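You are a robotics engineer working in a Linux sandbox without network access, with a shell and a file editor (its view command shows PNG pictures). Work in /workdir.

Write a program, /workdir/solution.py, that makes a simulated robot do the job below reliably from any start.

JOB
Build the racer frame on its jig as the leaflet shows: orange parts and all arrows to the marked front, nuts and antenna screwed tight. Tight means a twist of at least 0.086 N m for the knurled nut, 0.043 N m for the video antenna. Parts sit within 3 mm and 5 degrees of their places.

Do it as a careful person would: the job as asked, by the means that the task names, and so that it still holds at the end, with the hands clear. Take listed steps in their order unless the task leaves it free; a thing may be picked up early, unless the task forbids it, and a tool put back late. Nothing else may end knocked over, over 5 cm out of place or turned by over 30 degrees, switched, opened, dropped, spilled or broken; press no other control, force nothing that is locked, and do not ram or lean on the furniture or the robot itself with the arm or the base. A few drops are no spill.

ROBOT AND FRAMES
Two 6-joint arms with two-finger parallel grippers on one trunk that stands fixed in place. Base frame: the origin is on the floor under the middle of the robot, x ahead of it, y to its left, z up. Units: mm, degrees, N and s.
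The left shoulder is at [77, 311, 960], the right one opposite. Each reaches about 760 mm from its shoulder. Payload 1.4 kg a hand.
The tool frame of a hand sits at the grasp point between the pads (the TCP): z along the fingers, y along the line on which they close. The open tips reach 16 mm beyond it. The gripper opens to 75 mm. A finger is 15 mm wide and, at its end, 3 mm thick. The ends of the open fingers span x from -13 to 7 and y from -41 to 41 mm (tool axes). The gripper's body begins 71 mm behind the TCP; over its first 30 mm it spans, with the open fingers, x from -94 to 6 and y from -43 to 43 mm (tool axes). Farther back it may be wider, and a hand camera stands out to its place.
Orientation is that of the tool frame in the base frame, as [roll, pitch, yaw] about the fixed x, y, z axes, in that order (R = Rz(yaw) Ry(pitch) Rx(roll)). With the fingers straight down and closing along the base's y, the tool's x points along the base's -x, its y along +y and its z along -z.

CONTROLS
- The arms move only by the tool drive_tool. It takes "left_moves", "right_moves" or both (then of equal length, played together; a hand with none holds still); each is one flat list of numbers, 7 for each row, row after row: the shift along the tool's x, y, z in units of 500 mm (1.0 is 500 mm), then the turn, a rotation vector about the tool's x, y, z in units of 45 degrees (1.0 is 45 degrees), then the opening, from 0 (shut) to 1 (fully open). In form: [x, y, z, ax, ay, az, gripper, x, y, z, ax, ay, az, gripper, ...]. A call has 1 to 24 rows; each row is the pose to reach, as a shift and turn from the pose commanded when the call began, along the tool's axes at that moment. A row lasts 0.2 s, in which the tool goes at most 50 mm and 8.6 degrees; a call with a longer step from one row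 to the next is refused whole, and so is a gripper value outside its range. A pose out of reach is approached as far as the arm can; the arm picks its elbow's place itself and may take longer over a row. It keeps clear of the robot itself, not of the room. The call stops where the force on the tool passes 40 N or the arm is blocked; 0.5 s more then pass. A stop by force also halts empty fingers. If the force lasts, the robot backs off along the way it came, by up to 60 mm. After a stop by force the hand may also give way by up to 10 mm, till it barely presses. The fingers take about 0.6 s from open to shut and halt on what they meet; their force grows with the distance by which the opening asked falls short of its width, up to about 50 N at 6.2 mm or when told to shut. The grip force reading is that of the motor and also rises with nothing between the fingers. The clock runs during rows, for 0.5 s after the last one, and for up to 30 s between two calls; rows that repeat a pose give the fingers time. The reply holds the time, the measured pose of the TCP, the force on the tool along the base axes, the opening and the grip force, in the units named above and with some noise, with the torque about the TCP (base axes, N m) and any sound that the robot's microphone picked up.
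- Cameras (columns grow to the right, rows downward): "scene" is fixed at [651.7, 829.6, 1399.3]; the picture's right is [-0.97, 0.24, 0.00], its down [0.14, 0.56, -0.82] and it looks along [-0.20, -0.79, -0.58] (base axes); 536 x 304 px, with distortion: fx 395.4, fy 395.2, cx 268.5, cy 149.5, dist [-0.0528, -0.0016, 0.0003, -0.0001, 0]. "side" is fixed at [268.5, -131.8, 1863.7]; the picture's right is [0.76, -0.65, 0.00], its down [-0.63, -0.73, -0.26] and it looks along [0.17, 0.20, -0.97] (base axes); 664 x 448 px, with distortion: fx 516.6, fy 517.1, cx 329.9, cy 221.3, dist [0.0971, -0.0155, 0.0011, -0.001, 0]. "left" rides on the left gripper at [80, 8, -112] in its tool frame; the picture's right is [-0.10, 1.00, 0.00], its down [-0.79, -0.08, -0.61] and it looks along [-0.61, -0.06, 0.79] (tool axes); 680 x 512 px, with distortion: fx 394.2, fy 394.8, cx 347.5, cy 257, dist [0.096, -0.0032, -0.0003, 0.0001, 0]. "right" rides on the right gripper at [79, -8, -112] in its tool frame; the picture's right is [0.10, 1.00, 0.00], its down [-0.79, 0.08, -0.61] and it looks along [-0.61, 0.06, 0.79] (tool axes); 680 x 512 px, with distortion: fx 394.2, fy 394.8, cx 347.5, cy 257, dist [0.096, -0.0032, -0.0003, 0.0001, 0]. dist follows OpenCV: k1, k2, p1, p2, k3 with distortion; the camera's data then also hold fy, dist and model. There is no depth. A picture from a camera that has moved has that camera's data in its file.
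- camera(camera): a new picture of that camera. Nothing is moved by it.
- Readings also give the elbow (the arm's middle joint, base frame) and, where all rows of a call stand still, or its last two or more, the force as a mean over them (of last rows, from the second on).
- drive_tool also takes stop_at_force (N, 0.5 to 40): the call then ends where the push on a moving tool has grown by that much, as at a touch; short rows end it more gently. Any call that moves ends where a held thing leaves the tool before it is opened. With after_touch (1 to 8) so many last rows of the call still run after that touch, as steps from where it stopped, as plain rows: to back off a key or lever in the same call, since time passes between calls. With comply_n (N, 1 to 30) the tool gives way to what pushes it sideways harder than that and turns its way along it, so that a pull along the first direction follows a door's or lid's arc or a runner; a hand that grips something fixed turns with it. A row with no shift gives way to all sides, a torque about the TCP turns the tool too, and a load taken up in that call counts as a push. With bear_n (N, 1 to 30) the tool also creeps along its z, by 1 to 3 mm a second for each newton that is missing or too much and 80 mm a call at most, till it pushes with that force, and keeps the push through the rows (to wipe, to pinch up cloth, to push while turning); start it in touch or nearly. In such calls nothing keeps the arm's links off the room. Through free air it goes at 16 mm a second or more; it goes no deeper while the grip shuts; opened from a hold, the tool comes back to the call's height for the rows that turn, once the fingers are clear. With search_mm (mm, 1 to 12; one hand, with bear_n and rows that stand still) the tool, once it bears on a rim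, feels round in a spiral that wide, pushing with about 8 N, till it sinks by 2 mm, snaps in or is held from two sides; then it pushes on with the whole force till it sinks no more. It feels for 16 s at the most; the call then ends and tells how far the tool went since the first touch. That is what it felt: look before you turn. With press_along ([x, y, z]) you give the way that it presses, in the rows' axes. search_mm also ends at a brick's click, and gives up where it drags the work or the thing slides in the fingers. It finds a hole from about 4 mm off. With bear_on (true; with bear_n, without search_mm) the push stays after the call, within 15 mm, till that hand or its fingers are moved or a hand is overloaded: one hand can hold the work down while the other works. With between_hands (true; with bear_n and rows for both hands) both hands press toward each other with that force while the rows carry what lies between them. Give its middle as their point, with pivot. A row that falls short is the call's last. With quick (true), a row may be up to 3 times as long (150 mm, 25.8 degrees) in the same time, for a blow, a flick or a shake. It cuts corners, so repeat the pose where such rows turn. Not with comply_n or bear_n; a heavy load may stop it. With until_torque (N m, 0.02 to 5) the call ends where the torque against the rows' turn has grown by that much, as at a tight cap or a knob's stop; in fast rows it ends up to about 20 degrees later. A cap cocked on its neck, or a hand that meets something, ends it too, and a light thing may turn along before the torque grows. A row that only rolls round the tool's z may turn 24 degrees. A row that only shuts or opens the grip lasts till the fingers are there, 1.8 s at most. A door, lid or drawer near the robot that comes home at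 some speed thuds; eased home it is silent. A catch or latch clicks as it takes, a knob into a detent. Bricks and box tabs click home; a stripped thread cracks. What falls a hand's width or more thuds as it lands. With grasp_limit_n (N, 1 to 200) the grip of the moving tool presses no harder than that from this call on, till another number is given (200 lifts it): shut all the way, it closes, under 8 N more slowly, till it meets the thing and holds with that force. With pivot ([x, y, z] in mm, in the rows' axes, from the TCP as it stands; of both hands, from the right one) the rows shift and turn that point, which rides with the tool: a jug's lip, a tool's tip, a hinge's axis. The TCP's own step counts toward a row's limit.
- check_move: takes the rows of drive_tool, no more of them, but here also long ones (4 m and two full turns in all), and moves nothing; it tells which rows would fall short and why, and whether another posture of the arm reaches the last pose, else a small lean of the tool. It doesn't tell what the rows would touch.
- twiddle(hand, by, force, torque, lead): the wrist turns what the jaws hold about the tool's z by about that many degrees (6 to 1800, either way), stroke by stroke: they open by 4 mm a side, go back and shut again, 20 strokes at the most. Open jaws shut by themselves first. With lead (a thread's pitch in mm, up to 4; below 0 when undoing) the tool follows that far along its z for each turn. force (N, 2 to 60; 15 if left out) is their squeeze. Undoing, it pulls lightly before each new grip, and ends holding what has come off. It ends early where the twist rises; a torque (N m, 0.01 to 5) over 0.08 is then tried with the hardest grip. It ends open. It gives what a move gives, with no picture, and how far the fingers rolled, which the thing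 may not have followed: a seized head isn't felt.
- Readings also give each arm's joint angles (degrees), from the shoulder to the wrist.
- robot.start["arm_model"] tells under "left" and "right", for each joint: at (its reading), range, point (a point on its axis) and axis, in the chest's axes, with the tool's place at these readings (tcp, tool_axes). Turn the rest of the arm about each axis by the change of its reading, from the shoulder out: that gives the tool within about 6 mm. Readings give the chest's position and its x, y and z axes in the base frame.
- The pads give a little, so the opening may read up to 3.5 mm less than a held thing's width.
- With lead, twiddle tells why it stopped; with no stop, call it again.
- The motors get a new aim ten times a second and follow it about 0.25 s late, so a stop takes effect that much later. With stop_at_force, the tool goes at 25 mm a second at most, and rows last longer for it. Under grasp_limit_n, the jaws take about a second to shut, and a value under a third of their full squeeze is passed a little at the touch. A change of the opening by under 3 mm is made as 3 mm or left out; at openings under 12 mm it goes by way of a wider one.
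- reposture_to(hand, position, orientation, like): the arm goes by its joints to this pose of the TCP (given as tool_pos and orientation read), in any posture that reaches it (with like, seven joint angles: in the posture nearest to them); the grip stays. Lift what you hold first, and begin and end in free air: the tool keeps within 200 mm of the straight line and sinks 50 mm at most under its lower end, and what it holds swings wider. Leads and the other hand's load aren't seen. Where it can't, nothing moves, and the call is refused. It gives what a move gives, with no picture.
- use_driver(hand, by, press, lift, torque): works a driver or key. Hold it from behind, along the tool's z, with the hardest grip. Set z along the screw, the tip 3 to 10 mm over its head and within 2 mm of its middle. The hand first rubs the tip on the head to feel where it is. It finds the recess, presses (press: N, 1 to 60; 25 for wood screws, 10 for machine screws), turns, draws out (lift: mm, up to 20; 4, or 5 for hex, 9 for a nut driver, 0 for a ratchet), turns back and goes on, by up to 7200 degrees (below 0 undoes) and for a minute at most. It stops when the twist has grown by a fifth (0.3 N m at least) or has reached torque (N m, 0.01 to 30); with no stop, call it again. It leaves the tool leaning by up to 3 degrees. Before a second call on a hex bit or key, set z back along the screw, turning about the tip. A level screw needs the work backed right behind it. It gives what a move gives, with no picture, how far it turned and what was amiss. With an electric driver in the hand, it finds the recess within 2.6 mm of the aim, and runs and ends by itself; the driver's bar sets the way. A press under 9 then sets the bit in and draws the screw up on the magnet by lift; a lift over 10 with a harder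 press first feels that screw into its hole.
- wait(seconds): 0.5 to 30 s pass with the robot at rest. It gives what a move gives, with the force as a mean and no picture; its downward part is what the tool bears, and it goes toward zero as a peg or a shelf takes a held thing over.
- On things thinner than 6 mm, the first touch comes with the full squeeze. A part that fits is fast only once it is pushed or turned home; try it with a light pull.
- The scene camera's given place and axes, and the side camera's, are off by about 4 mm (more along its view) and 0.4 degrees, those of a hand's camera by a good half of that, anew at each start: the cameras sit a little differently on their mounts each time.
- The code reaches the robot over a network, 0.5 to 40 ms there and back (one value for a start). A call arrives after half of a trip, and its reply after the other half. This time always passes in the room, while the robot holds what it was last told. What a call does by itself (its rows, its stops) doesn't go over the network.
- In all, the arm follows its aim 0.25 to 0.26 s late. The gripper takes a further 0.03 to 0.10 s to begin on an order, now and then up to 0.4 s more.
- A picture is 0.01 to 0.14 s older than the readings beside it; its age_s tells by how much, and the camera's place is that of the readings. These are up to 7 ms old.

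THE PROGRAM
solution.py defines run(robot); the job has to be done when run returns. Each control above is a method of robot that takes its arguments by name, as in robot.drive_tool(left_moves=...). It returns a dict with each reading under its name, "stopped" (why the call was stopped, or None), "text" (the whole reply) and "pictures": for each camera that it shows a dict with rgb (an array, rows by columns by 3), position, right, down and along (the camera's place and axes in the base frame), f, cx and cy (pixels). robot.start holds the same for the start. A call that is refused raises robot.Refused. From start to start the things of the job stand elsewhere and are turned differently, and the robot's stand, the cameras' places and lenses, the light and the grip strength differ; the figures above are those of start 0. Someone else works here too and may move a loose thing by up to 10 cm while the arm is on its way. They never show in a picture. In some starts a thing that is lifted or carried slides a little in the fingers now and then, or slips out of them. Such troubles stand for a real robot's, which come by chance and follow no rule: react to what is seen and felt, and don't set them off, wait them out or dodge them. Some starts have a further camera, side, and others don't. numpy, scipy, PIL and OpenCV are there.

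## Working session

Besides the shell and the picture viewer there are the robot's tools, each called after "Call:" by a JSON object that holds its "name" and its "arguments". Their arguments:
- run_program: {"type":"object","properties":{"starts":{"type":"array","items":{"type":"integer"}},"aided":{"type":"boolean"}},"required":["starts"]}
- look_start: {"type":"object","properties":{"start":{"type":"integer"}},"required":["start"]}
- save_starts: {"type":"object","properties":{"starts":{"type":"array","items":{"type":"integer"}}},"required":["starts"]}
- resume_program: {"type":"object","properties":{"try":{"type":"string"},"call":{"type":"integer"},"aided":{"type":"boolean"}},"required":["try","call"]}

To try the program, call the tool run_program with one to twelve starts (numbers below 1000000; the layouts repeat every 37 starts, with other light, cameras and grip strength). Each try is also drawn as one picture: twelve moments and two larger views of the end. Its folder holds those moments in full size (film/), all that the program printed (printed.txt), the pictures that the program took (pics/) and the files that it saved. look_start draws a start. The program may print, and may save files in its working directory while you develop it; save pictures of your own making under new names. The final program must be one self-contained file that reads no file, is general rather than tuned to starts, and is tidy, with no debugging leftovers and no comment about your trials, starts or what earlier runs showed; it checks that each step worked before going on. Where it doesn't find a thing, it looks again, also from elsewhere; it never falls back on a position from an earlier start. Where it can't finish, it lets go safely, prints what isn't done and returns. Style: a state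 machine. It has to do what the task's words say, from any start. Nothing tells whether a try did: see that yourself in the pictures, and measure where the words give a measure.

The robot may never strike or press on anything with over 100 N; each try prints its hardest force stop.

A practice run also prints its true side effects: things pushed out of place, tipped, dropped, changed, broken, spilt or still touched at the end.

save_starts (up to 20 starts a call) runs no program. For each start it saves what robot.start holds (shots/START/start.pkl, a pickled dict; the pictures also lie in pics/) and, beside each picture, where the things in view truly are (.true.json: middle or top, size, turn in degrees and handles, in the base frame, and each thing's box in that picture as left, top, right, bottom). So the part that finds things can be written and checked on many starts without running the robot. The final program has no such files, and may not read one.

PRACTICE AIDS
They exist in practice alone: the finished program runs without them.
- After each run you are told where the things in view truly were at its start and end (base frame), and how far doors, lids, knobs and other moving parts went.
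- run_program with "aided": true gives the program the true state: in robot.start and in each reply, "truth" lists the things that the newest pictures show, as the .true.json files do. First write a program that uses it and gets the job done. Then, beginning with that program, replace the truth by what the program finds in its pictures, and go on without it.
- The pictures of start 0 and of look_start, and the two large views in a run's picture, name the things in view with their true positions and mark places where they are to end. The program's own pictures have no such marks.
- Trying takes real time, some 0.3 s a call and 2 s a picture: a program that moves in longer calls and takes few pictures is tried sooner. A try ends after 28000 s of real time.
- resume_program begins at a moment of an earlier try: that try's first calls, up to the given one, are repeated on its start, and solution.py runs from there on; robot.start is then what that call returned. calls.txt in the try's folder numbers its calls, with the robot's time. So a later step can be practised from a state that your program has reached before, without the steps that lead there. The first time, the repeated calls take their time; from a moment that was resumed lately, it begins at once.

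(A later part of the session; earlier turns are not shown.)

```bash
cd /workdir; ls; wc -l src/*; cat dev/cfg.json; cat dev/build.py; cat dev/ed.py
```

```text
dev
old
pics
runs
shots
solution.py
src
start0
view
   334 src/10_geom.py
   199 src/20_models.py
   322 src/30_vision.py
   351 src/40_arm.py
   119 src/50_kinds.py
   408 src/60_world.py
   361 src/70_plan.py
   383 src/75_skills.py
   214 src/80_job.py
  2691 total
{"max_wall":9000,"cal":{"76":-1,"78":-2,"81":-1,"82":-2,"83":-3,"86":-1,"87":-4,"89":-1,"94":-2,"98":-1,"100":-5,"101":-1}}
import glob,sys
src=''.join(open(f).read() for f in sorted(glob.glob('/workdir/src/*.py')))
hooks=open('/workdir/dev/note.py').read()
open('/workdir/dev/sol.py','w').write(src+hooks)
if sys.argv[1:]==['final']:
    open('/workdir/solution.py','w').write(''.join(l for l in src.splitlines(True) if not l.rstrip().endswith('#D')))
elif len(sys.argv)>1:
    open('/workdir/solution.py','w').write(src+hooks+''.join('\n\n'+open(f'/workdir/dev/{n}.py').read() for n in sys.argv[1:]))
def sub(f,a,b,n=1):
    import glob
    f=glob.glob(f'/workdir/src/{f}*')[0]
    s=open(f).read();assert a in s,(f,a);assert n!=1 or s.count(a)==1,('many',f,a);open(f,'w').write(s.replace(a,b))
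```

```bash
cd /workdir; cat src/75_skills.py
```

```text
# ---------------------------------------------------------------- skills

SQUEEZE = 25
PITCH = 0.7
BRISK = dict(mm=100, degrees=24.5, quick=True)


def fly(arm, path, grip=None):
    """Brings a hand along a way through free air."""
    if not arm.move(path, grip, hold=1):
        raise Trouble("the hand was stopped on its way")
    arm.off(path[-1], np.zeros((1, 3)))  #D
    arm.retrim(0.25)


def step_aside(world, arm):
    """Draws a hand in free air straight back from the other arm, if that is near."""
    gaps, ways = arm.gaps([arm.tool], arm.opening)
    if gaps.min() < ARMS_APART:
        away = unit((np.exp(-gaps / 8)[..., None] * unit(ways)).sum((0, 1, 2)))
        goal = within_reach(arm, pose(30 * away) @ arm.tool)
        if goal is not None and min(hand_clearance(T, arm.opening, world.obstacles())[0] for T in (arm.tool, goal)) > 12:
            arm.move(straight(arm.tool, goal))


def park(world, arm):
    rest = hand_pose(apply(arm.stand, (200, 167 if arm.hand == "left" else -167, 15)), 0, 0)
    if norm(arm.tool[:3, 3] - rest[:3, 3]) > 70:
        step_aside(world, arm)
        fly(arm, route(world, arm, rest))


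def travel(world, arm, goal, grip=None):
    """Brings a hand to a pose, after sending the other one away if that is near its way."""
    path = route(world, arm, goal, False)
    way = path + [raised(goal, -40)]
    apart = arm.spacing(way, max(arm.opening, grip or 0)).min()
    if apart < ARMS_APART or apart < 2 * ARMS_APART and arm.meets_other(way):
        park(world, arm.other)
    fly(arm, path, grip)


def watch(world, arm, work, points):
    """Posts the idle arm where it sees some points while this one works in some poses."""
    idle = arm.other
    for post in lookouts(world, idle, work, points)[:12]:
        there = norm(post[:3, 3] - idle.tool[:3, 3]) < 1 and angle_between(post, idle.tool) < 1
        path = [post] if there else route(world, idle, post)
        nearer = pose(10 * unit((post[:3, 3] - work[0][:3, 3]) * [1, 1, 0]))
        note('  watch way', idle.spacing(path, OPEN).min())  #D
        if not idle.meets_other(path, [nearer @ T for T in work]):
            if not there:
                fly(idle, path, OPEN)
            return
    park(world, idle)
    raise Trouble("the other hand finds no place to watch from")


def rise(arm, mm, grip=None):
    """Goes straight up, or as nearly so as the arm reaches."""
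    start = arm.tool
    path = [within_reach(arm, T) for T in straight(start, raised(start, mm), 14)]
    return arm.move([T for T in path if T is not None] or [start], grip)


def moved(kind, A, B):
    """The farthest that any point of a thing lies apart in two poses."""
    points = kind.cloud[::9] if kind.twin else kind.cloud[::9] * [0, 0, 1]
    return np.linalg.norm(apply(A, points) - apply(B, points), axis=1).max()


def reach_for(world, move):
    """Brings the open fingers round a thing. Tells whether it still lay where it was planned for."""
    arm, thing, planned = move.arm, move.thing, move.thing.T
    grasp = inv(planned) @ move.tool
    hover = within_reach(arm, raised(move.tool, 40))
    travel(world, arm, hover, move.opening)
    for height in (40, 14, 0):
        if height < 40:
            arm.settle(raised(thing.T @ grasp, height), 1.0 if height == 0 else 2, 0.8 if height == 0 else 3)
        world.look(arm, wanted=thing)
        if not thing.lying or moved(thing.kind, thing.T, planned) > (3 if height else 5):
            rise(arm, 40 - height)
            return False
    sideways, height = arm.off(thing.T @ grasp, np.zeros((1, 3)))
    if sideways > 1.3 or abs(height) > 1.1:
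        arm.settle(thing.T @ grasp, 1.0, 0.8)
    return True


def grip(world, move):
    """Shuts the fingers on a thing and lifts it a little."""
    arm, thing, width = move.arm, move.thing, move.thing.kind.widths[move.grasp]
    arm.jaws(0, 5, grasp_limit_n=SQUEEZE)
    note('gripped', thing.kind.name, arm.opening, 'for', width)  #D
    if not max(width - 5, 1.2) < arm.opening < width + 2.5:
        arm.jaws(width + 10)
        raise Trouble(f"the {thing.kind.name} is not rightly between the fingers")
    cloud = apply(inv(world.frame.T) @ thing.T, thing.kind.cloud)
    among_pins = cloud[np.abs(cloud[:, :2]).max(1) < OUTER + 4, 2]
    T = inv(arm.tool) @ thing.T
    thing.set(T, carry(spread(1.0, 1.5), pose(thing.kind.middle)) + carry(spread(0, np.array([0, 3, 0])), inv(T) @ shift(z=12)))
    thing.holder, thing.width, thing.goal, arm.held = arm, width, None, thing
    rise(arm, max(25, OUTER_TIP + 8 - among_pins.min(initial=OUTER_TIP)))
    world.look(arm)
    check_hold(arm)


def slipped(arm):
    return arm.held is not None and arm.opening < max(arm.held.width - 6, 1.2)


def check_hold(arm):
    if slipped(arm):
        raise Trouble(f"the {arm.held.kind.name} has slipped out")


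def let_go(world, arm, opening, T=None):
    """Opens the fingers; the thing is then taken to lie at T, or where it is."""
    thing = arm.held
    T = thing.place if T is None else T
    thing.set(T, doubt_about(T, thing.kind.middle, [1, 1, 1], [1, 1, 1.5]))
    thing.holder = arm.held = None
    arm.jaws(opening)


def set_down(world, move):
    arm, thing, place = move.arm, move.thing, move.place
    travel(world, arm, raised(place @ inv(thing.T), 20))
    check_hold(arm)
    world.look(arm)
    low = apply(inv(place @ inv(thing.T)), apply(place, thing.kind.middle) * [1, 1, 0])[None]
    corners = apply(place @ inv(thing.T), hand_corners(move.detail))
    lift = max(0.3, (np.where(hand_corners(0)[:, 2] > 0, 0.5, 7) - corners[:, 2] + ground(corners, 3)).max())
    arm.settle(raised(place @ inv(thing.T), lift + 6), 2, 2, 3, low)
    arm.settle(raised(place @ inv(thing.T), lift), 2, 0.9, 3, low)
    let_go(world, arm, move.detail, place)
    rise(arm, 40)
    world.look(arm, wanted=thing)


class Fitting:
    """Brings a held thing down over its pins, watched by both hands' cameras.

    The frame lies loose in its jig and tips at a light push on one pin. So the holes are
    lined up in free air, dipped only a little, and go deeper once the pictures show them on.
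    """

    def __init__(self, world, thing, seat):
        self.world, self.thing, self.seat, self.arm = world, thing, seat, thing.holder
        self.rest = world.frame.T
        self.tips, self.levels = pin_tips(thing, seat)
        self.seen = False

    def tool_at(self, height):
        return raised(self.rest @ self.seat, height) @ inv(self.thing.T)

    def holes(self):
        return apply(self.thing.T, self.thing.kind.holes)

    def gauge(self, level):
        """For the holes that meet their pins at a level: the worst miss, and the depth on them."""
        d = (apply(inv(self.world.frame.T) @ self.thing.place, self.thing.kind.holes) - self.tips)[np.abs(self.levels - level) < 1]
        note('  gauge', level, d.mean(0), 'worst', np.linalg.norm(d[:, :2], axis=1).max(), 'frame', twist(inv(self.rest) @ self.world.frame.T) * [1, 1, 1, 57, 57, 57], self.seen)  #D
        return np.linalg.norm(d[:, :2], axis=1).max(), -d[:, 2].mean()

    def look(self, touched):
        world = self.world
        if touched:
            world.disturb(1.5)
        fits = world.look(self.arm, self.arm.other)
        check_hold(self.arm)
        self.seen = world.sees_frame(fits)
        if self.seen and self.gauge(self.levels.max())[1] < -1:
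            self.rest = world.frame.T

    def approach(self):
        world, arm, first = self.world, self.arm, self.levels.max()
        travel(world, arm, self.tool_at(first + 12))
        check_hold(arm)
        part = apply(raised(self.rest @ self.seat, first), thin(self.thing.kind.cloud, 40))
        pins = apply(self.rest, np.vstack([self.tips - down * UP for down in np.linspace(0, 12, 24 // len(self.tips))]))
        watch(world, arm, [self.tool_at(h) for h in (first, 0, first + 30)], np.vstack([part, pins]))
        self.look(False)

    def line_up(self, level, touched):
        for _ in range(4):
            if min(self.arm.joints(self.tool_at(h))[1] for h in (level + 4, level - 4)) < 0:
                raise Trouble(f"the {self.thing.kind.name} is out of reach of its pins in this grasp")
            self.arm.settle(self.tool_at(level + 3.5), 0.6, 1.5, 5, self.holes())
            self.look(touched)
            miss, depth = self.gauge(level)
            if miss < 0.75 and self.seen:
                break
            touched = depth > -1

    def dip(self, level):
        """Dips the holes onto their pins. Tells whether they went on."""
        for _ in range(3):
            self.arm.trim_for_descent()
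            self.lower(level - 2.7)
            self.look(True)
            miss, depth = self.gauge(level)
            if self.seen and depth > 1.4 and miss < 1.4:
                return True
            if miss > (1.1 if depth > -1 else 1.5) or angle_between(self.rest, self.world.frame.T) > 2:
                break
        note('not engaged')  #D
        return False

    def lower(self, height):
        if not self.arm.move([self.tool_at(height)], mm=8, degrees=2):
            raise Trouble(f"the {self.thing.kind.name} ran into something")
        return self.arm.off(self.tool_at(height), self.holes())

    def enter(self, level):
        for attempt in range(6):
            self.line_up(level, attempt > 0 or level < self.levels.max() - 1)
            if self.dip(level):
                return
            self.lower(level + 7)
        raise Trouble(f"the {self.thing.kind.name} does not go onto its pins")

    def slide(self, start, end):
        for height in np.linspace(start, end, 2 + int(abs(start - end) / 9))[1:]:
            self.arm.retrim(np.array([0.5, 0.5, 0.3, 0.3, 0.3, 0.3]))
            self.lower(height)
        self.look(True)
        self.gauge(self.levels.min())

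    def meet_thread(self, level, release):
        """Goes on down to where the thread begins. Tells whether the thing got there."""
        for _ in range(3):
            miss, depth = self.gauge(level)
            if self.seen and level - depth < release + 1.0:
                return True
            if miss > 1.4 or angle_between(self.rest, self.world.frame.T) > 2:
                break
            self.slide(release, release - 0.5)
        note('NOTE thread not met')  #D
        return False

    def run(self, release):
        self.approach()
        first, last = self.levels.max(), self.levels.min()
        for _ in range(3):
            self.enter(first)
            if last < first - 1:
                self.enter(last)
            self.slide(last - 3, release)
            if not self.thing.kind.thread or self.meet_thread(last, release):
                return
            self.lower(first + 7)
        raise Trouble(f"the {self.thing.kind.name} does not reach its thread")


def start_thread(world, arm, axis):
    """Gives the held thing its first turn, so that it has caught its thread when it is let go."""
    park(world, arm.other)
    grasp = inv(axis) @ arm.tool
    runs = sweeps(arm, axis, grasp, arm.held.width + 5, world.obstacles())
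    end = min((run[-1] for run in runs if run[0] >= -10 > run[-1]), default=0)
    note('first turn', end)  #D
    if end:
        arm.move(orbit(arm, shift(z=-0.3) @ axis, grasp, 0, max(end, -150), 12), **BRISK)


class Screwing:
    """Turns a nut or the antenna down its thread, stroke by stroke.

    The far threads are out of an upright hand's reach, so the fingers may lean, and a stroke
    swings the whole hand about the thread's axis. The squeeze bounds the twist: the pads
    slip before a thread is harmed.
    """

    def __init__(self, world, thing):
        self.world, self.thing, self.thread = world, thing, thing.kind.thread
        self.width = thing.kind.widths[0]
        self.opening = self.width + 9
        self.arm, self.grasp, self.first, self.last = best_sweep(world, thing, self.opening)
        self.contact = apply(inv(self.grasp), thing.kind.touches[:1])
        self.axis = pose((world.frame.T @ thing.goal)[:3, 3])
        note('NOTE sweep', self.arm.hand, tdesc(self.tool_at(self.first)), self.first, self.last)  #D

    def height(self):
        """How far the thing stands over its seat."""
        return (inv(self.world.frame.T @ self.thing.goal) @ self.thing.T)[2, 3]

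    def tool_at(self, yaw, lift=0.0):
        return self.axis @ shift(z=max(0, self.height()) + lift) @ turn(z=yaw) @ self.grasp

    def arc(self, start, end, pace, lift=0.0):
        return orbit(self.arm, self.axis @ shift(z=max(0, self.height()) + lift), self.grasp, start, end, pace)

    def look(self):
        world = self.world
        world.disturb(0.4)
        fits = world.look(self.arm, wanted=self.thing)
        note('  height', self.height(), twist(inv(self.axis) @ self.thing.T) * [1, 1, 1, 57, 57, 57], 'frame', twist(world.frame.T) * [1, 1, 1, 57, 57, 57], getattr(fits.get(self.thing), 'share', 0), true_turn(self.thing, world))  #D
        self.axis = pose((world.frame.T @ self.thing.goal)[:3, 3])
        if not world.on_pins(self.thing) or not world.in_jig():
            raise Trouble(f"the {self.thing.kind.name} or the frame has left its place")

    def approach(self):
        world, arm, kind = self.world, self.arm, self.thing.kind
        lift = kind.cloud[:, 2].max() - kind.touches[0][2] + self.thread.depth + 8
        yaws = np.linspace(self.last, self.first, 13)
        way = np.array([self.tool_at(yaw, lift) for yaw in yaws])
        if arm.spacing(way, self.opening).min() < 2 * ARMS_APART:
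            park(world, arm.other)
        room = arm.joints(way)[1]
        start, *_, end = yaws[room >= min(1, np.sort(room)[-2])]
        travel(world, arm, self.tool_at(start, lift), self.opening)
        self.look()
        arm.move(self.arc(start, end, 20, lift), hold=1, **BRISK)
        self.look()
        arm.retrim()
        arm.settle(self.tool_at(end), 1.5, 1.5, 4, self.contact)
        if end < self.first:
            self.swing_back(end)

    def swing_back(self, start):
        """Opens the fingers and brings them round to where a stroke begins."""
        arm = self.arm
        if not arm.move(self.arc(start, self.first, 20), self.opening, wait=1, **BRISK):
            raise Trouble("the hand ran into something")
        sideways, height = arm.off(self.tool_at(self.first), self.contact)
        arm.retrim(0.4)
        if sideways > 2.5 or abs(height) > 2.2:
            arm.settle(self.tool_at(self.first), 1.8, 1.8, 3, self.contact)

    def stroke(self, span, pace, squeeze, **stop):
        """Grips, turns clockwise, lets go and swings back. Gives the degrees turned, and whether the twist ended it."""
        arm, thing, trim = self.arm, self.thing, self.arm.trim
        end = max(self.last, self.first - span)
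        if arm.move(self.arc(self.first, end, pace), 0, wait=1, grasp_limit_n=squeeze, **BRISK, **stop):
            arm.off(self.tool_at(end), self.contact)  #D
            yaw = end
        else:
            middle = (self.first + end) / 2
            yaw = middle + wrap(heading(arm.tool @ inv(self.tool_at(middle))))
        note('  stroke open', arm.opening, arm.squeeze, 'T', arm.torque, 'F', arm.force, 'turned', self.first - yaw, arm.stop)  #D
        held, firm, arm.trim = abs(arm.opening - self.width + 1.5) < 4, "torque" in arm.stop, trim
        if not held:
            raise Trouble(f"the fingers lost the {thing.kind.name}")
        thing.T = thing.T @ shift(z=-np.clip(self.height(), 0, PITCH * abs(self.first - yaw) / 380))
        thing.loosen(spread(np.array([0, 0, 0.2]), np.array([0, 0, 12])))
        self.swing_back(yaw)
        return self.first - yaw, firm

    def run_down(self):
        """Spins the thing till it stands on its seat or sinks no more."""
        stalls = 0
        while self.height() > 0.15 and stalls < 2:
            before = self.height()
            for _ in range(math.ceil(np.clip(before / PITCH * 380, 200, 340) / (self.first - self.last))):
                self.stroke(360, 17, self.thread.spin)
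            self.look()
            stalls += before - self.height() < 0.1

    def tighten(self):
        """Slow, hard strokes, till the thread's torque ends two of them in a row at their start."""
        stops = 0
        for _ in range(8):
            turned, firm = self.stroke(100, 8, self.thread.squeeze, until_torque=self.thread.torque)
            self.look()  #D
            note('NOTE tighten', firm, 'after', turned, true_turn(self.thing, self.world))  #D
            stops = stops + 1 if firm and (turned < 30 or not stops) else int(firm)
            if stops == 2:
                break
        return stops == 2

    def run(self):
        self.approach()
        self.run_down()
        tight = self.tighten()
        self.look()
        rise(self.arm, 30)
        note('NOTE screwed', tight, self.height())  #D
        if self.height() > 1.0:
            raise Trouble(f"the {self.thing.kind.name} is not tight on its seat")
```

```bash
cd /workdir; cat src/80_job.py
```

```text
# ---------------------------------------------------------------- the job

def seat_of_motor(x, y):
    return shift(80 * x, 80 * y, 20) @ turn(z=math.degrees(math.atan2(y, x)))


STEPS = ([("blue", seat_of_motor(1, y)) for y in (-1, 1)] + [("orange", seat_of_motor(-1, y)) for y in (-1, 1)]
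         + [("clamp", shift(z=25)), ("speed", shift(z=27)), ("flight", shift(z=35)),
            ("tail", shift(OUTER, 0, 20)), ("cage", shift(-OUTER, 0, 20)), ("top", shift(z=51))]
         + [("nut", shift(x * OUTER, y * OUTER, 53)) for x in (1, -1) for y in (1, -1)]
         + [("antenna", shift(OUTER + STUD[0], 0, 51.6))])
SURVEY = [(1, 0, 0), (1, 0, -250), (1, -160, -270), (0, 0, 0), (0, -50, 230), (0, -140, 60)]
SEARCH = np.array(list(itertools.product((-140, 10), range(-330, 331, 132))), float)


def seen(thing, fits):
    return thing in fits and fits[thing].share > SEEN_WELL - 0.1


class Builder:
    """The job as a state machine: each state does one thing and returns the next state."""

    PATIENCE = 90

    def __init__(self, robot):
        self.world = World(robot)
        self.steps = list(STEPS)
        self.thing = self.move = None
        self.lookups, self.shun = [], []
        self.effort = self.blocks = 0
        self.misfit = False

    def run(self, state):
        while state:
            checkpoint(self, state)  #D
            try:
                self.effort += 1
                state = state()
            except Trouble as trouble:
                note('TROUBLE', trouble)  #D
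                self.effort += 5
                state = self.recover
            if state and self.effort > self.PATIENCE:
                state = self.give_up

    def view(self, arm, x, y, distance=300, wanted=None):
        """Looks at a point of the board. Gives the fits."""
        tool = viewpoint(arm, (x, y, 0), distance)
        if tool is None:
            return {}
        travel(self.world, arm, tool, None if arm.held else OPEN)
        return self.world.look(arm, wanted=wanted)

    def survey(self):
        for side, x, y in SURVEY:
            self.view(self.world.arms[side], x, y)
        return self.choose

    def choose(self):
        """Plans the next carry."""
        if not self.steps:
            return self.finish
        world, (key, seat) = self.world, self.steps[0]
        for arm in world.arms:
            if arm.held and (self.misfit or arm.held.kind is not world.kinds[key]):
                return self.carry(plan(world, arm.held, None))
        world.kept_clear = None
        if self.thing and self.thing.goal is not None:
            return self.check
        free = [t for t in world.things if t.kind is world.kinds[key] and t.goal is None]
        known = [t for t in free if t.holder] or [t for t in free if t is self.thing and t.lying] or [t for t in free if t.lying]
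        if not known:
            self.thing = self.thing or free[0]
            return self.search
        self.lookups = []
        known.sort(key=lambda thing: norm(thing.place[:2, 3] - seat[:2, 3]))
        for self.thing in known:
            move = plan(world, self.thing, world.frame.T @ seat, self.shun, min(self.blocks // 2, 2))
            if move:
                return self.carry(move)
        return self.make_way

    def carry(self, move):
        if move is None:
            raise Trouble("there is no place to put a thing down")
        self.move = move
        tell_plan(self)  #D
        return self.fetch if move.thing.lying else self.mount if move.station.seat else self.put_down

    def make_way(self):
        """With no way to the seat: puts the thing down, looks for it anew, or clears a neighbour away."""
        world, thing = self.world, self.thing
        note('NOTE make way', thing.kind.name, self.blocks)  #D
        self.blocks += 1
        self.effort += 3
        if thing.holder:
            return self.carry(plan(world, thing, None, slack=min(self.blocks // 2, 2)))
        if self.blocks % 2 == 0:
            tree = cKDTree(apply(thing.T, thing.kind.cloud))
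            gaps = {t: tree.query(apply(t.T, t.kind.cloud))[0].min() for t in world.lying() if t.goal is None and t is not thing}
            near = sorted((t for t in gaps if gaps[t] < 45), key=gaps.get)
            if near and plan(world, thing, world.frame.T @ self.steps[0][1], without=near):
                world.kept_clear = apply(thing.T, thing.kind.middle)[:2]
                for move in filter(None, (plan(world, t, None) for t in near)):
                    return self.carry(move)
        thing.lose()
        return self.search

    def search(self):
        """Looks for the thing where it was last, then ever farther from there."""
        if not self.lookups:
            last = np.array([-80, -200]) if self.thing.last is None else self.thing.last[:2]
            spots = SEARCH + RNG.uniform(-25, 25, SEARCH.shape)
            self.lookups = [last] + sorted(spots, key=lambda spot: norm(spot - last))
        x, y = self.lookups.pop(0)
        arm = min(self.world.arms, key=lambda a: abs(a.stand[1, 3] - y) + RNG.uniform(0, 150))
        self.view(arm, x, y, RNG.uniform(230, 290), self.thing)
        return self.choose

    def fetch(self):
        self.shun.append(self.move.tool)
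        self.misfit = False
        if reach_for(self.world, self.move):
            grip(self.world, self.move)
        self.shun.pop()
        return self.choose

    def put_down(self):
        set_down(self.world, self.move)
        return self.choose

    def mount(self):
        world, thing, arm, release = self.world, self.thing, self.move.arm, self.move.detail
        seat = inv(world.frame.T) @ self.move.place
        self.misfit = True
        Fitting(world, thing, seat).run(release)
        if thing.kind.thread:
            start_thread(world, arm, world.frame.T @ seat)
        let_go(world, arm, thing.width + 5, world.frame.T @ raised(seat, release if thing.kind.thread else 0))
        thing.goal = seat
        rise(arm, entry_height(thing, seat)[0] + 10)
        return self.check

    def check(self):
        """Sees whether the thing sits on its pins; if not, it is fetched anew from where it is."""
        world, thing = self.world, self.thing
        world.disturb(1.0)
        near = [arm for arm in world.arms if norm(arm.tool[:2, 3]) < 330]
        fits = world.look(*near, wanted=thing)
        for arm in world.arms:
            if not (seen(thing, fits) and world.on_pins(thing)):
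                world.disturb(1.0)
                fits = self.view(arm, *thing.goal[:2, 3], 220, thing) or fits
        note('SEATED', thing.kind.name, twist(inv(world.frame.T @ thing.goal) @ thing.T) * [1, 1, 1, 57, 57, 57], 'frame', twist(world.frame.T) * [1, 1, 1, 57, 57, 57], getattr(fits.get(thing), 'share', 0))  #D
        if not seen(thing, fits):
            thing.lose()
            raise Trouble(f"the {thing.kind.name} is not seen on the frame")
        if not world.on_pins(thing):
            thing.goal = None
            raise Trouble(f"the {thing.kind.name} does not sit on its pins")
        return self.screw if thing.kind.thread else self.advance

    def screw(self):
        Screwing(self.world, self.thing).run()
        return self.advance

    def advance(self):
        self.world.build_in(self.thing)
        self.steps.pop(0)
        self.thing, self.shun, self.effort, self.blocks = None, [], 0, 0
        return self.choose

    def free_hands(self):
        for arm in self.world.arms:
            if slipped(arm):
                arm.held.lose()
            if not arm.held and arm.grip * OPEN < arm.opening + 1 < 50:
                arm.jaws(arm.opening + 11)
            if arm.tool[2, 3] < 130:
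                rise(arm, 40)
            step_aside(self.world, arm)

    def recover(self):
        """Frees the hands from the work after a mishap, and looks at it."""
        world = self.world
        self.free_hands()
        world.disturb(1.0)
        world.look(*[arm for arm in world.arms if arm.tool[2, 3] < 200], wanted=self.thing)
        return self.choose

    def give_up(self):
        """Puts down what is held and tells what is left."""
        world = self.world
        with contextlib.suppress(Trouble):
            self.free_hands()
        for arm in world.arms:
            with contextlib.suppress(Trouble):
                move = plan(world, arm.held, None, slack=2) if arm.held else None
                if move:
                    set_down(world, move)
        print("Not done:", ", ".join(world.kinds[key].name for key, _ in self.steps))
        return self.finish()

    def finish(self):
        for arm in self.world.arms:
            with contextlib.suppress(Trouble):
                park(self.world, arm)


def run(robot):
    builder = Builder(robot)
    builder.run(builder.survey)
```

```bash
cd /workdir; cat src/60_world.py
```

```text
# ---------------------------------------------------------------- the bench as it is known

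MAT_LEVEL = -11.0
SEEN_WELL, SEEN_BADLY = 0.55, 0.36


def on_board(points, margin=0.0):
    x, y = np.asarray(points)[..., 0], np.asarray(points)[..., 1]
    return (np.abs(x + 30) < 150 + margin) & (np.abs(y) < 340 + margin)


def ground(points, margin=0.0):
    return np.where(on_board(points, margin), 0.0, MAT_LEVEL)


def support(points, margin=0.0):
    """The level of the highest fixed top under any of some points."""
    x, y = points[:, 0], points[:, 1]
    tops = [top for x0, x1, middle, top in RAILS
            if ((x > x0 - margin) & (x < x1 + margin) & (np.abs(y - middle) < 4 + margin)).any()]
    return max(tops, default=ground(points, margin).max())


def doubt_about(T, point, mm, degrees):
    """Covariance in T's own frame of shifts and turns along the world's axes about its point."""
    return carry(spread(np.array(mm), np.array(degrees)), inv(T) @ pose(apply(T, point)))


def find_board(robot):
    """The board's pose in the base frame, from the fixed cameras."""
    shape = Shape()
    shape.add(board_shape(), np.eye(4))
    shape.add(base_shape(), np.eye(4))
    shape.edges = np.vstack([shape.edges[shape.edges[:, 2] < 0.1], shape.edges[shape.edges[:, 2] > 0.1][::6]])
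    shape.spots = np.vstack([shape.spots[shape.spots[:, 6] >= MAT], shape.spots[shape.spots[:, 6] < MAT][::5]])
    best = None
    for name in ("scene", "side"):
        if name not in robot.start["pictures"]:
            continue
        view = View(robot.start["pictures"][name])
        guess = Guess(shape, inv(view.given) @ shift(520, 0, 740), spread(np.array([80, 100, 10]), np.array([0.3, 0.3, 3])))
        view.sight(guess, [])
        guess = view.locate(guess, [], 8000, 4)
        if best is None or guess.quality > best[0]:
            best = guess.quality, view.given @ guess.T
    note('board', best[0], twist(best[1]))  #D
    return best[1]


class World:
    """The board, the parts and the two arms: one Kalman filter, fed by the hands' pictures."""

    def __init__(self, robot):
        self.robot = robot
        self.board, self.slab = board_shape(), Shape()
        self.slab.slab(oblong(-140, SLAB_FRONT + 5, -740, 740), SLAB_BOTTOM, SLAB_TOP + 5)
        self.kinds = all_kinds()
        counts = dict(orange=2, blue=2, nut=4)
        self.things = [Thing(kind) for key, kind in self.kinds.items() for _ in range(counts.get(key, 1))]
        self.frame = Thing(Kind("bottom plate", base_shape(), GREY, 30, [], [((0, 0, 99), (0,), 1, (1,), 0)], [(0, 0, 19)]))
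        leaflet = [(145 + 0.7 * z, y, z - 11) for y in range(-270, 271, 15) for z in range(0, 271, 15)]
        tray = [(x, y, 15) for x in range(135, 270, 15) for y in range(240, 390, 15)]
        rim = [(-180, y, 0) for y in range(-340, 341, 3)] + [(x, y, 0) for x in range(-180, 121, 3) for y in (-340, 340)]
        self.fixtures = np.vstack([self.board.cloud(self.board.solids[1:]), leaflet, tray, rim])
        place = find_board(robot)
        self.arms = left, right = [Arm(robot, hand, place) for hand in ("left", "right")]
        left.other, right.other = right, left
        self.estimates = [left, right, self.frame] + self.things
        ends = np.cumsum([estimate.SIZE for estimate in self.estimates])
        self.cov = np.zeros((ends[-1], ends[-1]))
        for estimate, end in zip(self.estimates, ends):
            estimate.join(self.cov, end - estimate.SIZE)
        self.frame.T, self.frame.goal = np.eye(4), np.eye(4)
        self.built, self.kept_clear = [self.frame], None
        self.disturb()

    def lying(self):
        return [thing for thing in [self.frame] + self.things if thing.lying]

    def missing(self):
        return [thing for thing in self.things if thing.T is None]

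    def mounted(self):
        return [thing for thing in self.lying() if thing.goal is not None]

    def build_in(self, thing):
        """From now on a seated thing goes where the frame goes."""
        thing.goal = blend(thing.goal, inv(self.frame.T) @ thing.T, 0.7)
        self.built.append(thing)

    def tie(self):
        """Puts the built-in things on their seats, with no more doubt than their play on the pins."""
        for thing in self.built[1:]:
            A = adjoint(inv(thing.goal))
            thing.T = self.frame.T @ thing.goal
            self.cov[thing.at] = A @ self.cov[self.frame.at]
            self.cov[:, thing.at] = self.cov[:, self.frame.at] @ A.T
            thing.loosen(self.play(thing))

    @staticmethod
    def play(thing):
        return carry(spread(0.35, np.array([0.5, 0.5, 1.0])), pose(thing.kind.holes.mean(0)))

    def sees_frame(self, fits):
        """Whether the fits show the frame, with all that is built on it, well."""
        shown = [fits[thing] for thing in self.built if thing in fits]
        return self.frame in fits and np.average([g.share for g in shown], weights=[len(g.edges) for g in shown]) > SEEN_WELL

    def on_pins(self, thing):
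        """Whether a thing's holes are where its seat has them; a threaded thing may stand on its thread's top."""
        thread = thing.kind.thread
        off = apply(inv(self.frame.T) @ thing.T, thing.kind.holes) - apply(thing.goal, thing.kind.holes)
        return np.linalg.norm(off[:, :2], axis=1).max() < 2.2 and off[:, 2].max() < (thread.length + 2.2 if thread else 1.5)

    def in_jig(self):
        return norm(apply(self.frame.T, 19 * UP) - 19 * UP) < 2.6 and angle_between(self.frame.T, np.eye(4)) < 3

    def disturb(self, tilt=0.15):
        """Allows for what a touch may have done to the frame and the parts on it."""
        H = np.zeros((len(self.cov), 6))
        for thing in self.mounted():
            H[thing.at] = adjoint(inv(thing.T) @ shift(z=19))
            thing.loosen(doubt_about(thing.T, thing.kind.middle, [0.2, 0.2, 0.1], [0.2, 0.2, 0.4]) * (thing is not self.frame))
        self.cov += H @ spread(np.array([0.4, 0.4, 0.1 + 0.25 * tilt]), np.array([tilt, 0.4 * tilt, 0.3])) @ H.T

    def obstacles(self, but=()):
        return np.vstack([self.fixtures] + [apply(t.T, t.kind.cloud) for t in self.lying() if t not in but])

    def placed(self, thing):
        """The pose of a thing (None: of the board) in the world, and how all the errors move it."""
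        H = np.zeros((6, len(self.cov)))
        if thing is None:
            return np.eye(4), H
        H[:, thing.at] = np.eye(6)
        if not thing.holder:
            return thing.T, H
        tool, J = thing.holder.model(thing.holder.read)
        H[:, thing.holder.at] = adjoint(inv(thing.T)) @ J
        return tool @ thing.T, H

    def expected(self, arm, thing):
        """The same in the frame of an arm's camera."""
        T, H = self.placed(thing)
        tool, J = arm.model(arm.read)
        H[:, arm.at] -= adjoint(inv(T) @ tool) @ J
        return inv(tool @ arm.mount) @ T, H

    def look(self, *arms, wanted=None):
        """Takes a picture with each of some arms and learns from them. Gives each thing's best fit."""
        views = [arm.picture() for arm in arms]
        for arm in self.arms:
            arm.age()
        for thing in self.things:
            if thing.T is not None:
                thing.loosen(doubt_about(thing.T, thing.kind.middle, [0.1, 0.1, 0.1], [0.1, 0.1, 0.1]) * (4 if thing.holder else 1))
        self.tie()
        fits = {}
        for arm, view in zip(arms, views):
            for thing, guess in self.study(arm, view, wanted).items():
                if len(guess.edges) > 11 and guess.share > getattr(fits.get(thing), "share", 0):
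                    fits[thing] = guess
        return fits

    def study(self, arm, view, wanted):
        """Fits the board and all things to one picture."""
        T, H = self.expected(arm, None)
        board = Guess(self.board, T, H @ self.cov @ H.T)
        other = arm.other
        own = arm.finger_bodies(inv(arm.mount)) + [(self.slab, T @ arm.stand)]
        view.fingers = own + other.finger_bodies(T @ other.tool)
        balls = other.balls(other.tool[None], other.opening)[0, :-4]
        view.balls = np.column_stack([apply(T, balls[:, :3]), balls[:, 3]])
        places = {thing: self.placed(thing) for thing in [self.frame] + self.things if thing.T is not None}
        guesses = {thing: Guess(thing.kind.shape, T @ P, thing.cov if thing is arm.held else H @ self.cov @ H.T)
                   for thing, (P, H) in places.items() if view.within(apply(T @ P, thing.kind.middle), -150)}
        free = {thing: guess for thing, guess in guesses.items() if thing is not arm.held}

        def bodies(but=None):
            return [(g.shape, g.T) for g in (board, *guesses.values()) if g is not but]

        def sight_all():
            for g in (board, *guesses.values()):
                view.sight(g, bodies(g))

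        sight_all()
        if not self.place_camera(arm, view, board, [g for thing, g in free.items() if thing.lying]):
            note('  camera not placed', arm.hand)  #D
            if np.trace(board.doubt[3:, 3:]) > (1.0 * DEG) ** 2:
                film(view, [board, *guesses.values()], arm, self)  #D
                return {}
        for thing, guess in free.items():
            guess.T = guess.prior = board.T @ places[thing][0]
        view.fingers = own + other.finger_bodies(board.T @ other.tool)
        if np.abs(np.subtract(*(view.project(apply(B, arm.tool[:3, 3] * [1, 1, 0])) for B in (board.T, T)))).max() > 5:
            sight_all()
        board.prior, board.doubt = board.T, board.cov
        view.refine(board, (1.2, 0.8))
        if self.frame in guesses and self.follow_frame(view, guesses, carry(board.doubt, inv(self.frame.T))) > 1.5:
            sight_all()
        for thing, guess in guesses.items():
            slack = carry(board.doubt, inv(places[thing][0])) * (thing in free)
            if thing not in self.built:
                guesses[thing] = self.follow(view, thing, guess, slack, bodies(guess), thing is wanted or bool(thing.holder))
            elif self.frame in guesses:
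                view.refine(guess, (1.5, 1.2, 0.8))
        gone = [thing for thing, g in guesses.items() if self.gone(thing, g, thing is wanted)
                or thing is wanted and thing.goal is None and not thing.holder and g.exposed > 0.6
                and self.mistaken(view, thing.kind, g, bodies(g))]
        shown = {thing: g for thing, g in {None: board, **guesses}.items()
                 if g.evidence and g.share > SEEN_BADLY and len(g.edges) > 11 and thing not in gone}
        self.learn(arm, view, shown)
        board.T, H = self.expected(arm, None)
        board.cov = H @ self.cov @ H.T
        note('look', arm.hand, 'board', board.share, len(board.edges), 'moved', twist(inv(T @ arm.tool) @ board.T @ arm.tool) * [1, 1, 1, 57, 57, 57], ' '.join(f'{t.kind.name[:5]}:{g.share:.2f}/{g.tint:.1f}/{len(g.edges)}' for t, g in guesses.items() if len(g.edges) > 11))  #D
        for thing in gone:
            note('  gone', thing.kind.name)  #D
            del guesses[thing]
            thing.lose()
        for thing in sorted(self.missing(), key=lambda t: t is not wanted):
            guess = self.find(view, board, thing, bodies(), thing is wanted)
            if guess:
                guesses[thing] = guess
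        film(view, [board, *guesses.values()], arm, self)  #D
        return guesses

    def learn(self, arm, view, fits):
        """The filter's update with the fits in one picture."""
        if not fits:
            return
        informations, pulls = zip(*(view.testimony(guess) for guess in fits.values()))
        information, total = block_diag(*informations), np.zeros(len(self.cov))
        for _ in range(3):
            poses, H = zip(*(self.expected(arm, thing) for thing in fits))
            H = np.vstack(H)
            away = np.concatenate([twist(inv(T) @ guess.T) for T, guess in zip(poses, fits.values())])
            gain = self.cov @ H.T @ np.linalg.inv(np.eye(len(H)) + information @ H @ self.cov @ H.T)
            step = gain @ (np.concatenate(pulls) + information @ (away + H @ total)) - total
            total = total + step
            for estimate in self.estimates:
                estimate.correct(step[estimate.at])
        cov = self.cov - gain @ information @ H @ self.cov
        self.cov[:] = (cov + cov.T) / 2
        for thing, guess in fits.items():
            if thing:
                thing.near = min(thing.near, norm(apply(guess.T, thing.kind.middle)))

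    @staticmethod
    def place_camera(arm, view, board, guesses):
        """Searches the camera's pose with all that lies on the board as one rigid thing."""
        scene = board.joined(guesses)
        if len(scene.edges) < 30:
            return False
        turns = math.sqrt(np.trace(board.doubt[3:, 3:])) / DEG
        fit = None
        for widen in (1, 0.2, 2.5):
            other = view.locate(scene, None, int(np.clip(4000 * turns ** 1.5, 500, 16000)), 3, 1.6 * widen * board.doubt)
            fit = other if fit is None or other.share > fit.share else fit
            if fit.share > 0.62:
                break
        if fit.share < 0.45:
            other = view.locate(scene, None, 12000, 3, board.doubt + carry(arm.ASTRAY, inv(arm.mount @ board.T)))
            if other.share > max(fit.share + 0.12, 0.5):
                note('  astray', arm.hand, fit.share, other.share, twist(arm.mount @ board.T @ inv(arm.mount @ other.T)) * [1, 1, 1, 57, 57, 57])  #D
                fit = other
                arm.loosen(block_diag(np.zeros((24, 24)), arm.ASTRAY))
        if fit.share < (0.5 if turns > 1 else 0.36):
            return False
        board.T, board.cov = fit.T, 3 * fit.cov
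        return True

    def follow_frame(self, view, guesses, slack):
        """Brings the guesses of the frame and of all on it onto the picture, as one. Tells by how far."""
        frame = guesses[self.frame]
        whole = frame.joined([guesses[thing] for thing in self.built[1:] if thing in guesses])
        fit = self.follow(view, self.frame, whole, slack, None, True)
        step = fit.T @ inv(frame.T)
        for thing in set(self.mounted()) & set(guesses):
            guess = guesses[thing]
            guess.T = guess.prior = step @ guess.T
            if thing in self.built:
                guess.doubt = 3 * carry(fit.cov, inv(thing.goal)) + self.play(thing)
        return norm(fit.T[:3, 3] - whole.T[:3, 3]) + angle_between(fit.T, whole.T)

    @staticmethod
    def follow(view, thing, guess, slack, bodies, matters):
        """Brings a guess onto its thing, searching wider if it matters and isn't there."""
        cov = guess.doubt + slack + carry(spread(0.2, 0.2), pose(thing.kind.middle))
        fit = view.locate(guess, None, 300 if matters else 120, 2 if matters else 1, 2 * cov)
        if fit.share < (0.6 if matters else SEEN_BADLY) and len(guess.edges) > 25:
            wide = carry(spread(3, 6), pose(guess.edges[:, :3].mean(0)))
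            other = view.locate(guess, bodies, 3000, 3, cov + wide)
            if other.share > max(fit.share + 0.1, SEEN_WELL) and len(other.edges) > 0.6 * len(fit.edges):
                note('  jumped', thing.kind.name, fit.share, other.share, twist(inv(guess.T) @ other.T) * [1, 1, 1, 57, 57, 57])  #D
                thing.loosen(wide)
                return other
        return fit

    def mistaken(self, view, kind, guess, bodies):
        """Whether a kind that looks much like this one, and is still loose, explains more of the place."""
        if len(guess.edges) < 25 or not any(t.kind is kind.rival and t.goal is None for t in self.things):
            return False
        fits = [Guess(k.shape, guess.T, spread(0.5, 0.5)) for k in (kind, kind.rival)]
        for fit in fits:
            view.sight(fit, bodies)
            view.refine(fit, (1.2, 0.8))
        by_colour = 0.5 * (kind.colour != kind.rival.colour)
        own, rival = ((fit.share - 0.3) * len(fit.edges) / len(guess.edges) + by_colour * fit.tint for fit in fits)
        note('  rival', kind.name, own, rival)  #D
        return rival > own + 0.02

    @staticmethod
    def gone(thing, guess, wanted):
        if thing.holder or thing.goal is not None or len(guess.edges) < 25:
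            return False
        if wanted:
            maybe_tipped = thing.kind.radius < 10 and guess.exposed > 0.7 and guess.share < 0.74
            return maybe_tipped or guess.exposed > 0.3 and guess.quality < 0.65
        return guess.exposed > 0.7 and guess.share < SEEN_BADLY and guess.quality < 0.5

    def find(self, view, board, thing, bodies, thorough):
        """Looks all over a picture for a thing whose place isn't known."""
        kind = thing.kind
        best = None
        for rests in (kind.rests[:kind.usual], kind.rests[kind.usual:] if thorough else []):
            for T in self.candidates(view, board, kind, rests, bodies):
                guess = self.fit_resting(view, board, kind, T, bodies)
                if guess and (best is None or guess.quality > best.quality):
                    best = guess
            if best and best.quality > 0.95 and kind.radius > 10:
                break
        if best is None or best.share < SEEN_WELL or best.quality < 0.8:
            return None
        T = inv(board.T) @ best.T
        thing.set(T, 3 * best.cov + carry(board.cov, inv(T)) + carry(spread(0.3, 0.3), pose(kind.middle)))
        thing.near = norm(apply(best.T, kind.middle))
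        note('  found', kind.name, T[:3, 3], 'yaw', heading(T), 'lean', lean(T), 'share', best.share, best.tint, best.exposed, 'dist', thing.near)  #D
        return best

    def candidates(self, view, board, kind, rests, bodies):
        """The few poses that best match patches of the kind's colour which nothing explains."""
        eye = inv(board.T)

        def on_level(pixel, z):
            ray = eye[:3, :3] @ view.rays(pixel)[0]
            return eye[:3, 3] + ray * (z - eye[2, 3]) / min(ray[2], -1e-3)

        scale = view.focal[0] / min(400, norm(on_level(view.centre * [1, 0.5], 0) - eye[:3, 3]))
        taken = [apply(t.T, t.kind.cloud[::7]) for t in self.lying() if kind.colour in t.kind.shape.spots[:, 6]]
        taken = cKDTree(np.vstack(taken + [self.fixtures[:1]])[:, :2])
        found = []
        for pixel in view.peaks(kind.colour, kind.patch * scale, 30) if rests else ():
            point = on_level(pixel, kind.anchor[2])
            seen = apply(board.T, point[None])
            if (not on_board(point, 110) or point[0] > 150 or norm(seen) > 520 or taken.query(point[:2])[0] < 5
                    or not view.uncovered(seen, [body for body in bodies if body[0] is not self.board][-1:])[0]):
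                continue
            reach = view.focal[0] / norm(seen) * max(3, 0.5 * kind.patch)
            blur = 2 if reach < 9 else 4
            steps = np.arange(-reach, reach + 1, 0.8 * blur)
            shifts = np.array(list(itertools.product(steps - steps.mean(), repeat=2)))
            for rest in rests:
                anchor = apply(rest, kind.anchor)
                z = support(point + level(circle(kind.radius / 2, 16), 0)) + anchor[2]
                upright = lean(rest) < 1
                for yaw in range(0, max(1, kind.twin) if upright else 360, 6 if kind.radius > 45 else 10):
                    lie = turn(z=yaw) @ pose(-anchor) @ rest
                    scores = view.sweep(kind.shape, board.T @ pose(on_level(pixel, z)) @ lie, shifts, blur)
                    found.append((scores.max(), pose(on_level(pixel + shifts[scores.argmax()], z)) @ lie))
        chosen = []
        for score, T in sorted(found, key=lambda f: -f[0]):
            if len(chosen) < 3 and score > max(0.75, 0.85 * max(f[0] for f in found)) and all(
                    norm(apply(T, kind.middle) - apply(C, kind.middle)) > 8 or angle_between(T, C) > 25 for C in chosen):
                chosen.append(T)
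        return chosen

    def fit_resting(self, view, board, kind, T, bodies):
        """Fits a thing near T: flat on a known level if that agrees, else perched anyhow."""
        def fitted(T, mm, degrees, count):
            guess = Guess(kind.shape, board.T @ T, doubt_about(T, kind.middle, mm, degrees))
            view.sight(guess, bodies)
            return view.locate(guess, bodies, count, 2)

        def on_level(T, z):
            eye, middle = inv(board.T)[:3, 3], apply(T, kind.middle)
            rise = z - apply(T, kind.cloud)[:, 2].min()
            return pose((middle - eye) * rise / (middle - eye)[2]) @ T

        best = fitted(T, [3, 3, 3], [0.3, 0.3, 4], 500)
        if best.exposed < 0.55:
            return None
        rough = inv(board.T) @ best.T
        middle = apply(rough, kind.middle)
        lies = [(z, on_level(rough, z)) for z in (MAT_LEVEL, 0, 7, 8)]
        lies = [T for z, T in lies if z in (support(apply(T, kind.cloud), m) for m in (-3, 1))]
        if best.share > SEEN_BADLY and lies:
            best = max((fitted(T, [1, 1, 0.3], [0.3, 0.3, 1.5], 100) for T in lies), key=lambda g: g.quality)
        if best.share < 0.7 and kind.radius > 10:
            perched = fitted(T, [4, 4, 5], [11, 11, 8], 4000)
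            if perched.share > best.share + 0.07:
                best = perched
        if self.mistaken(view, kind, best, bodies):
            return None
        cloud = apply(inv(board.T) @ best.T, kind.cloud[::3])
        others = [t for t in self.lying() if norm(apply(t.T, t.kind.middle) - middle) < t.kind.radius + kind.radius]
        overlap = max((np.mean(cKDTree(apply(t.T, t.kind.cloud)).query(cloud)[0] < 3) for t in others), default=0)
        return best if best.exposed > 0.55 and len(best.edges) > 20 and overlap < 0.25 else None
```

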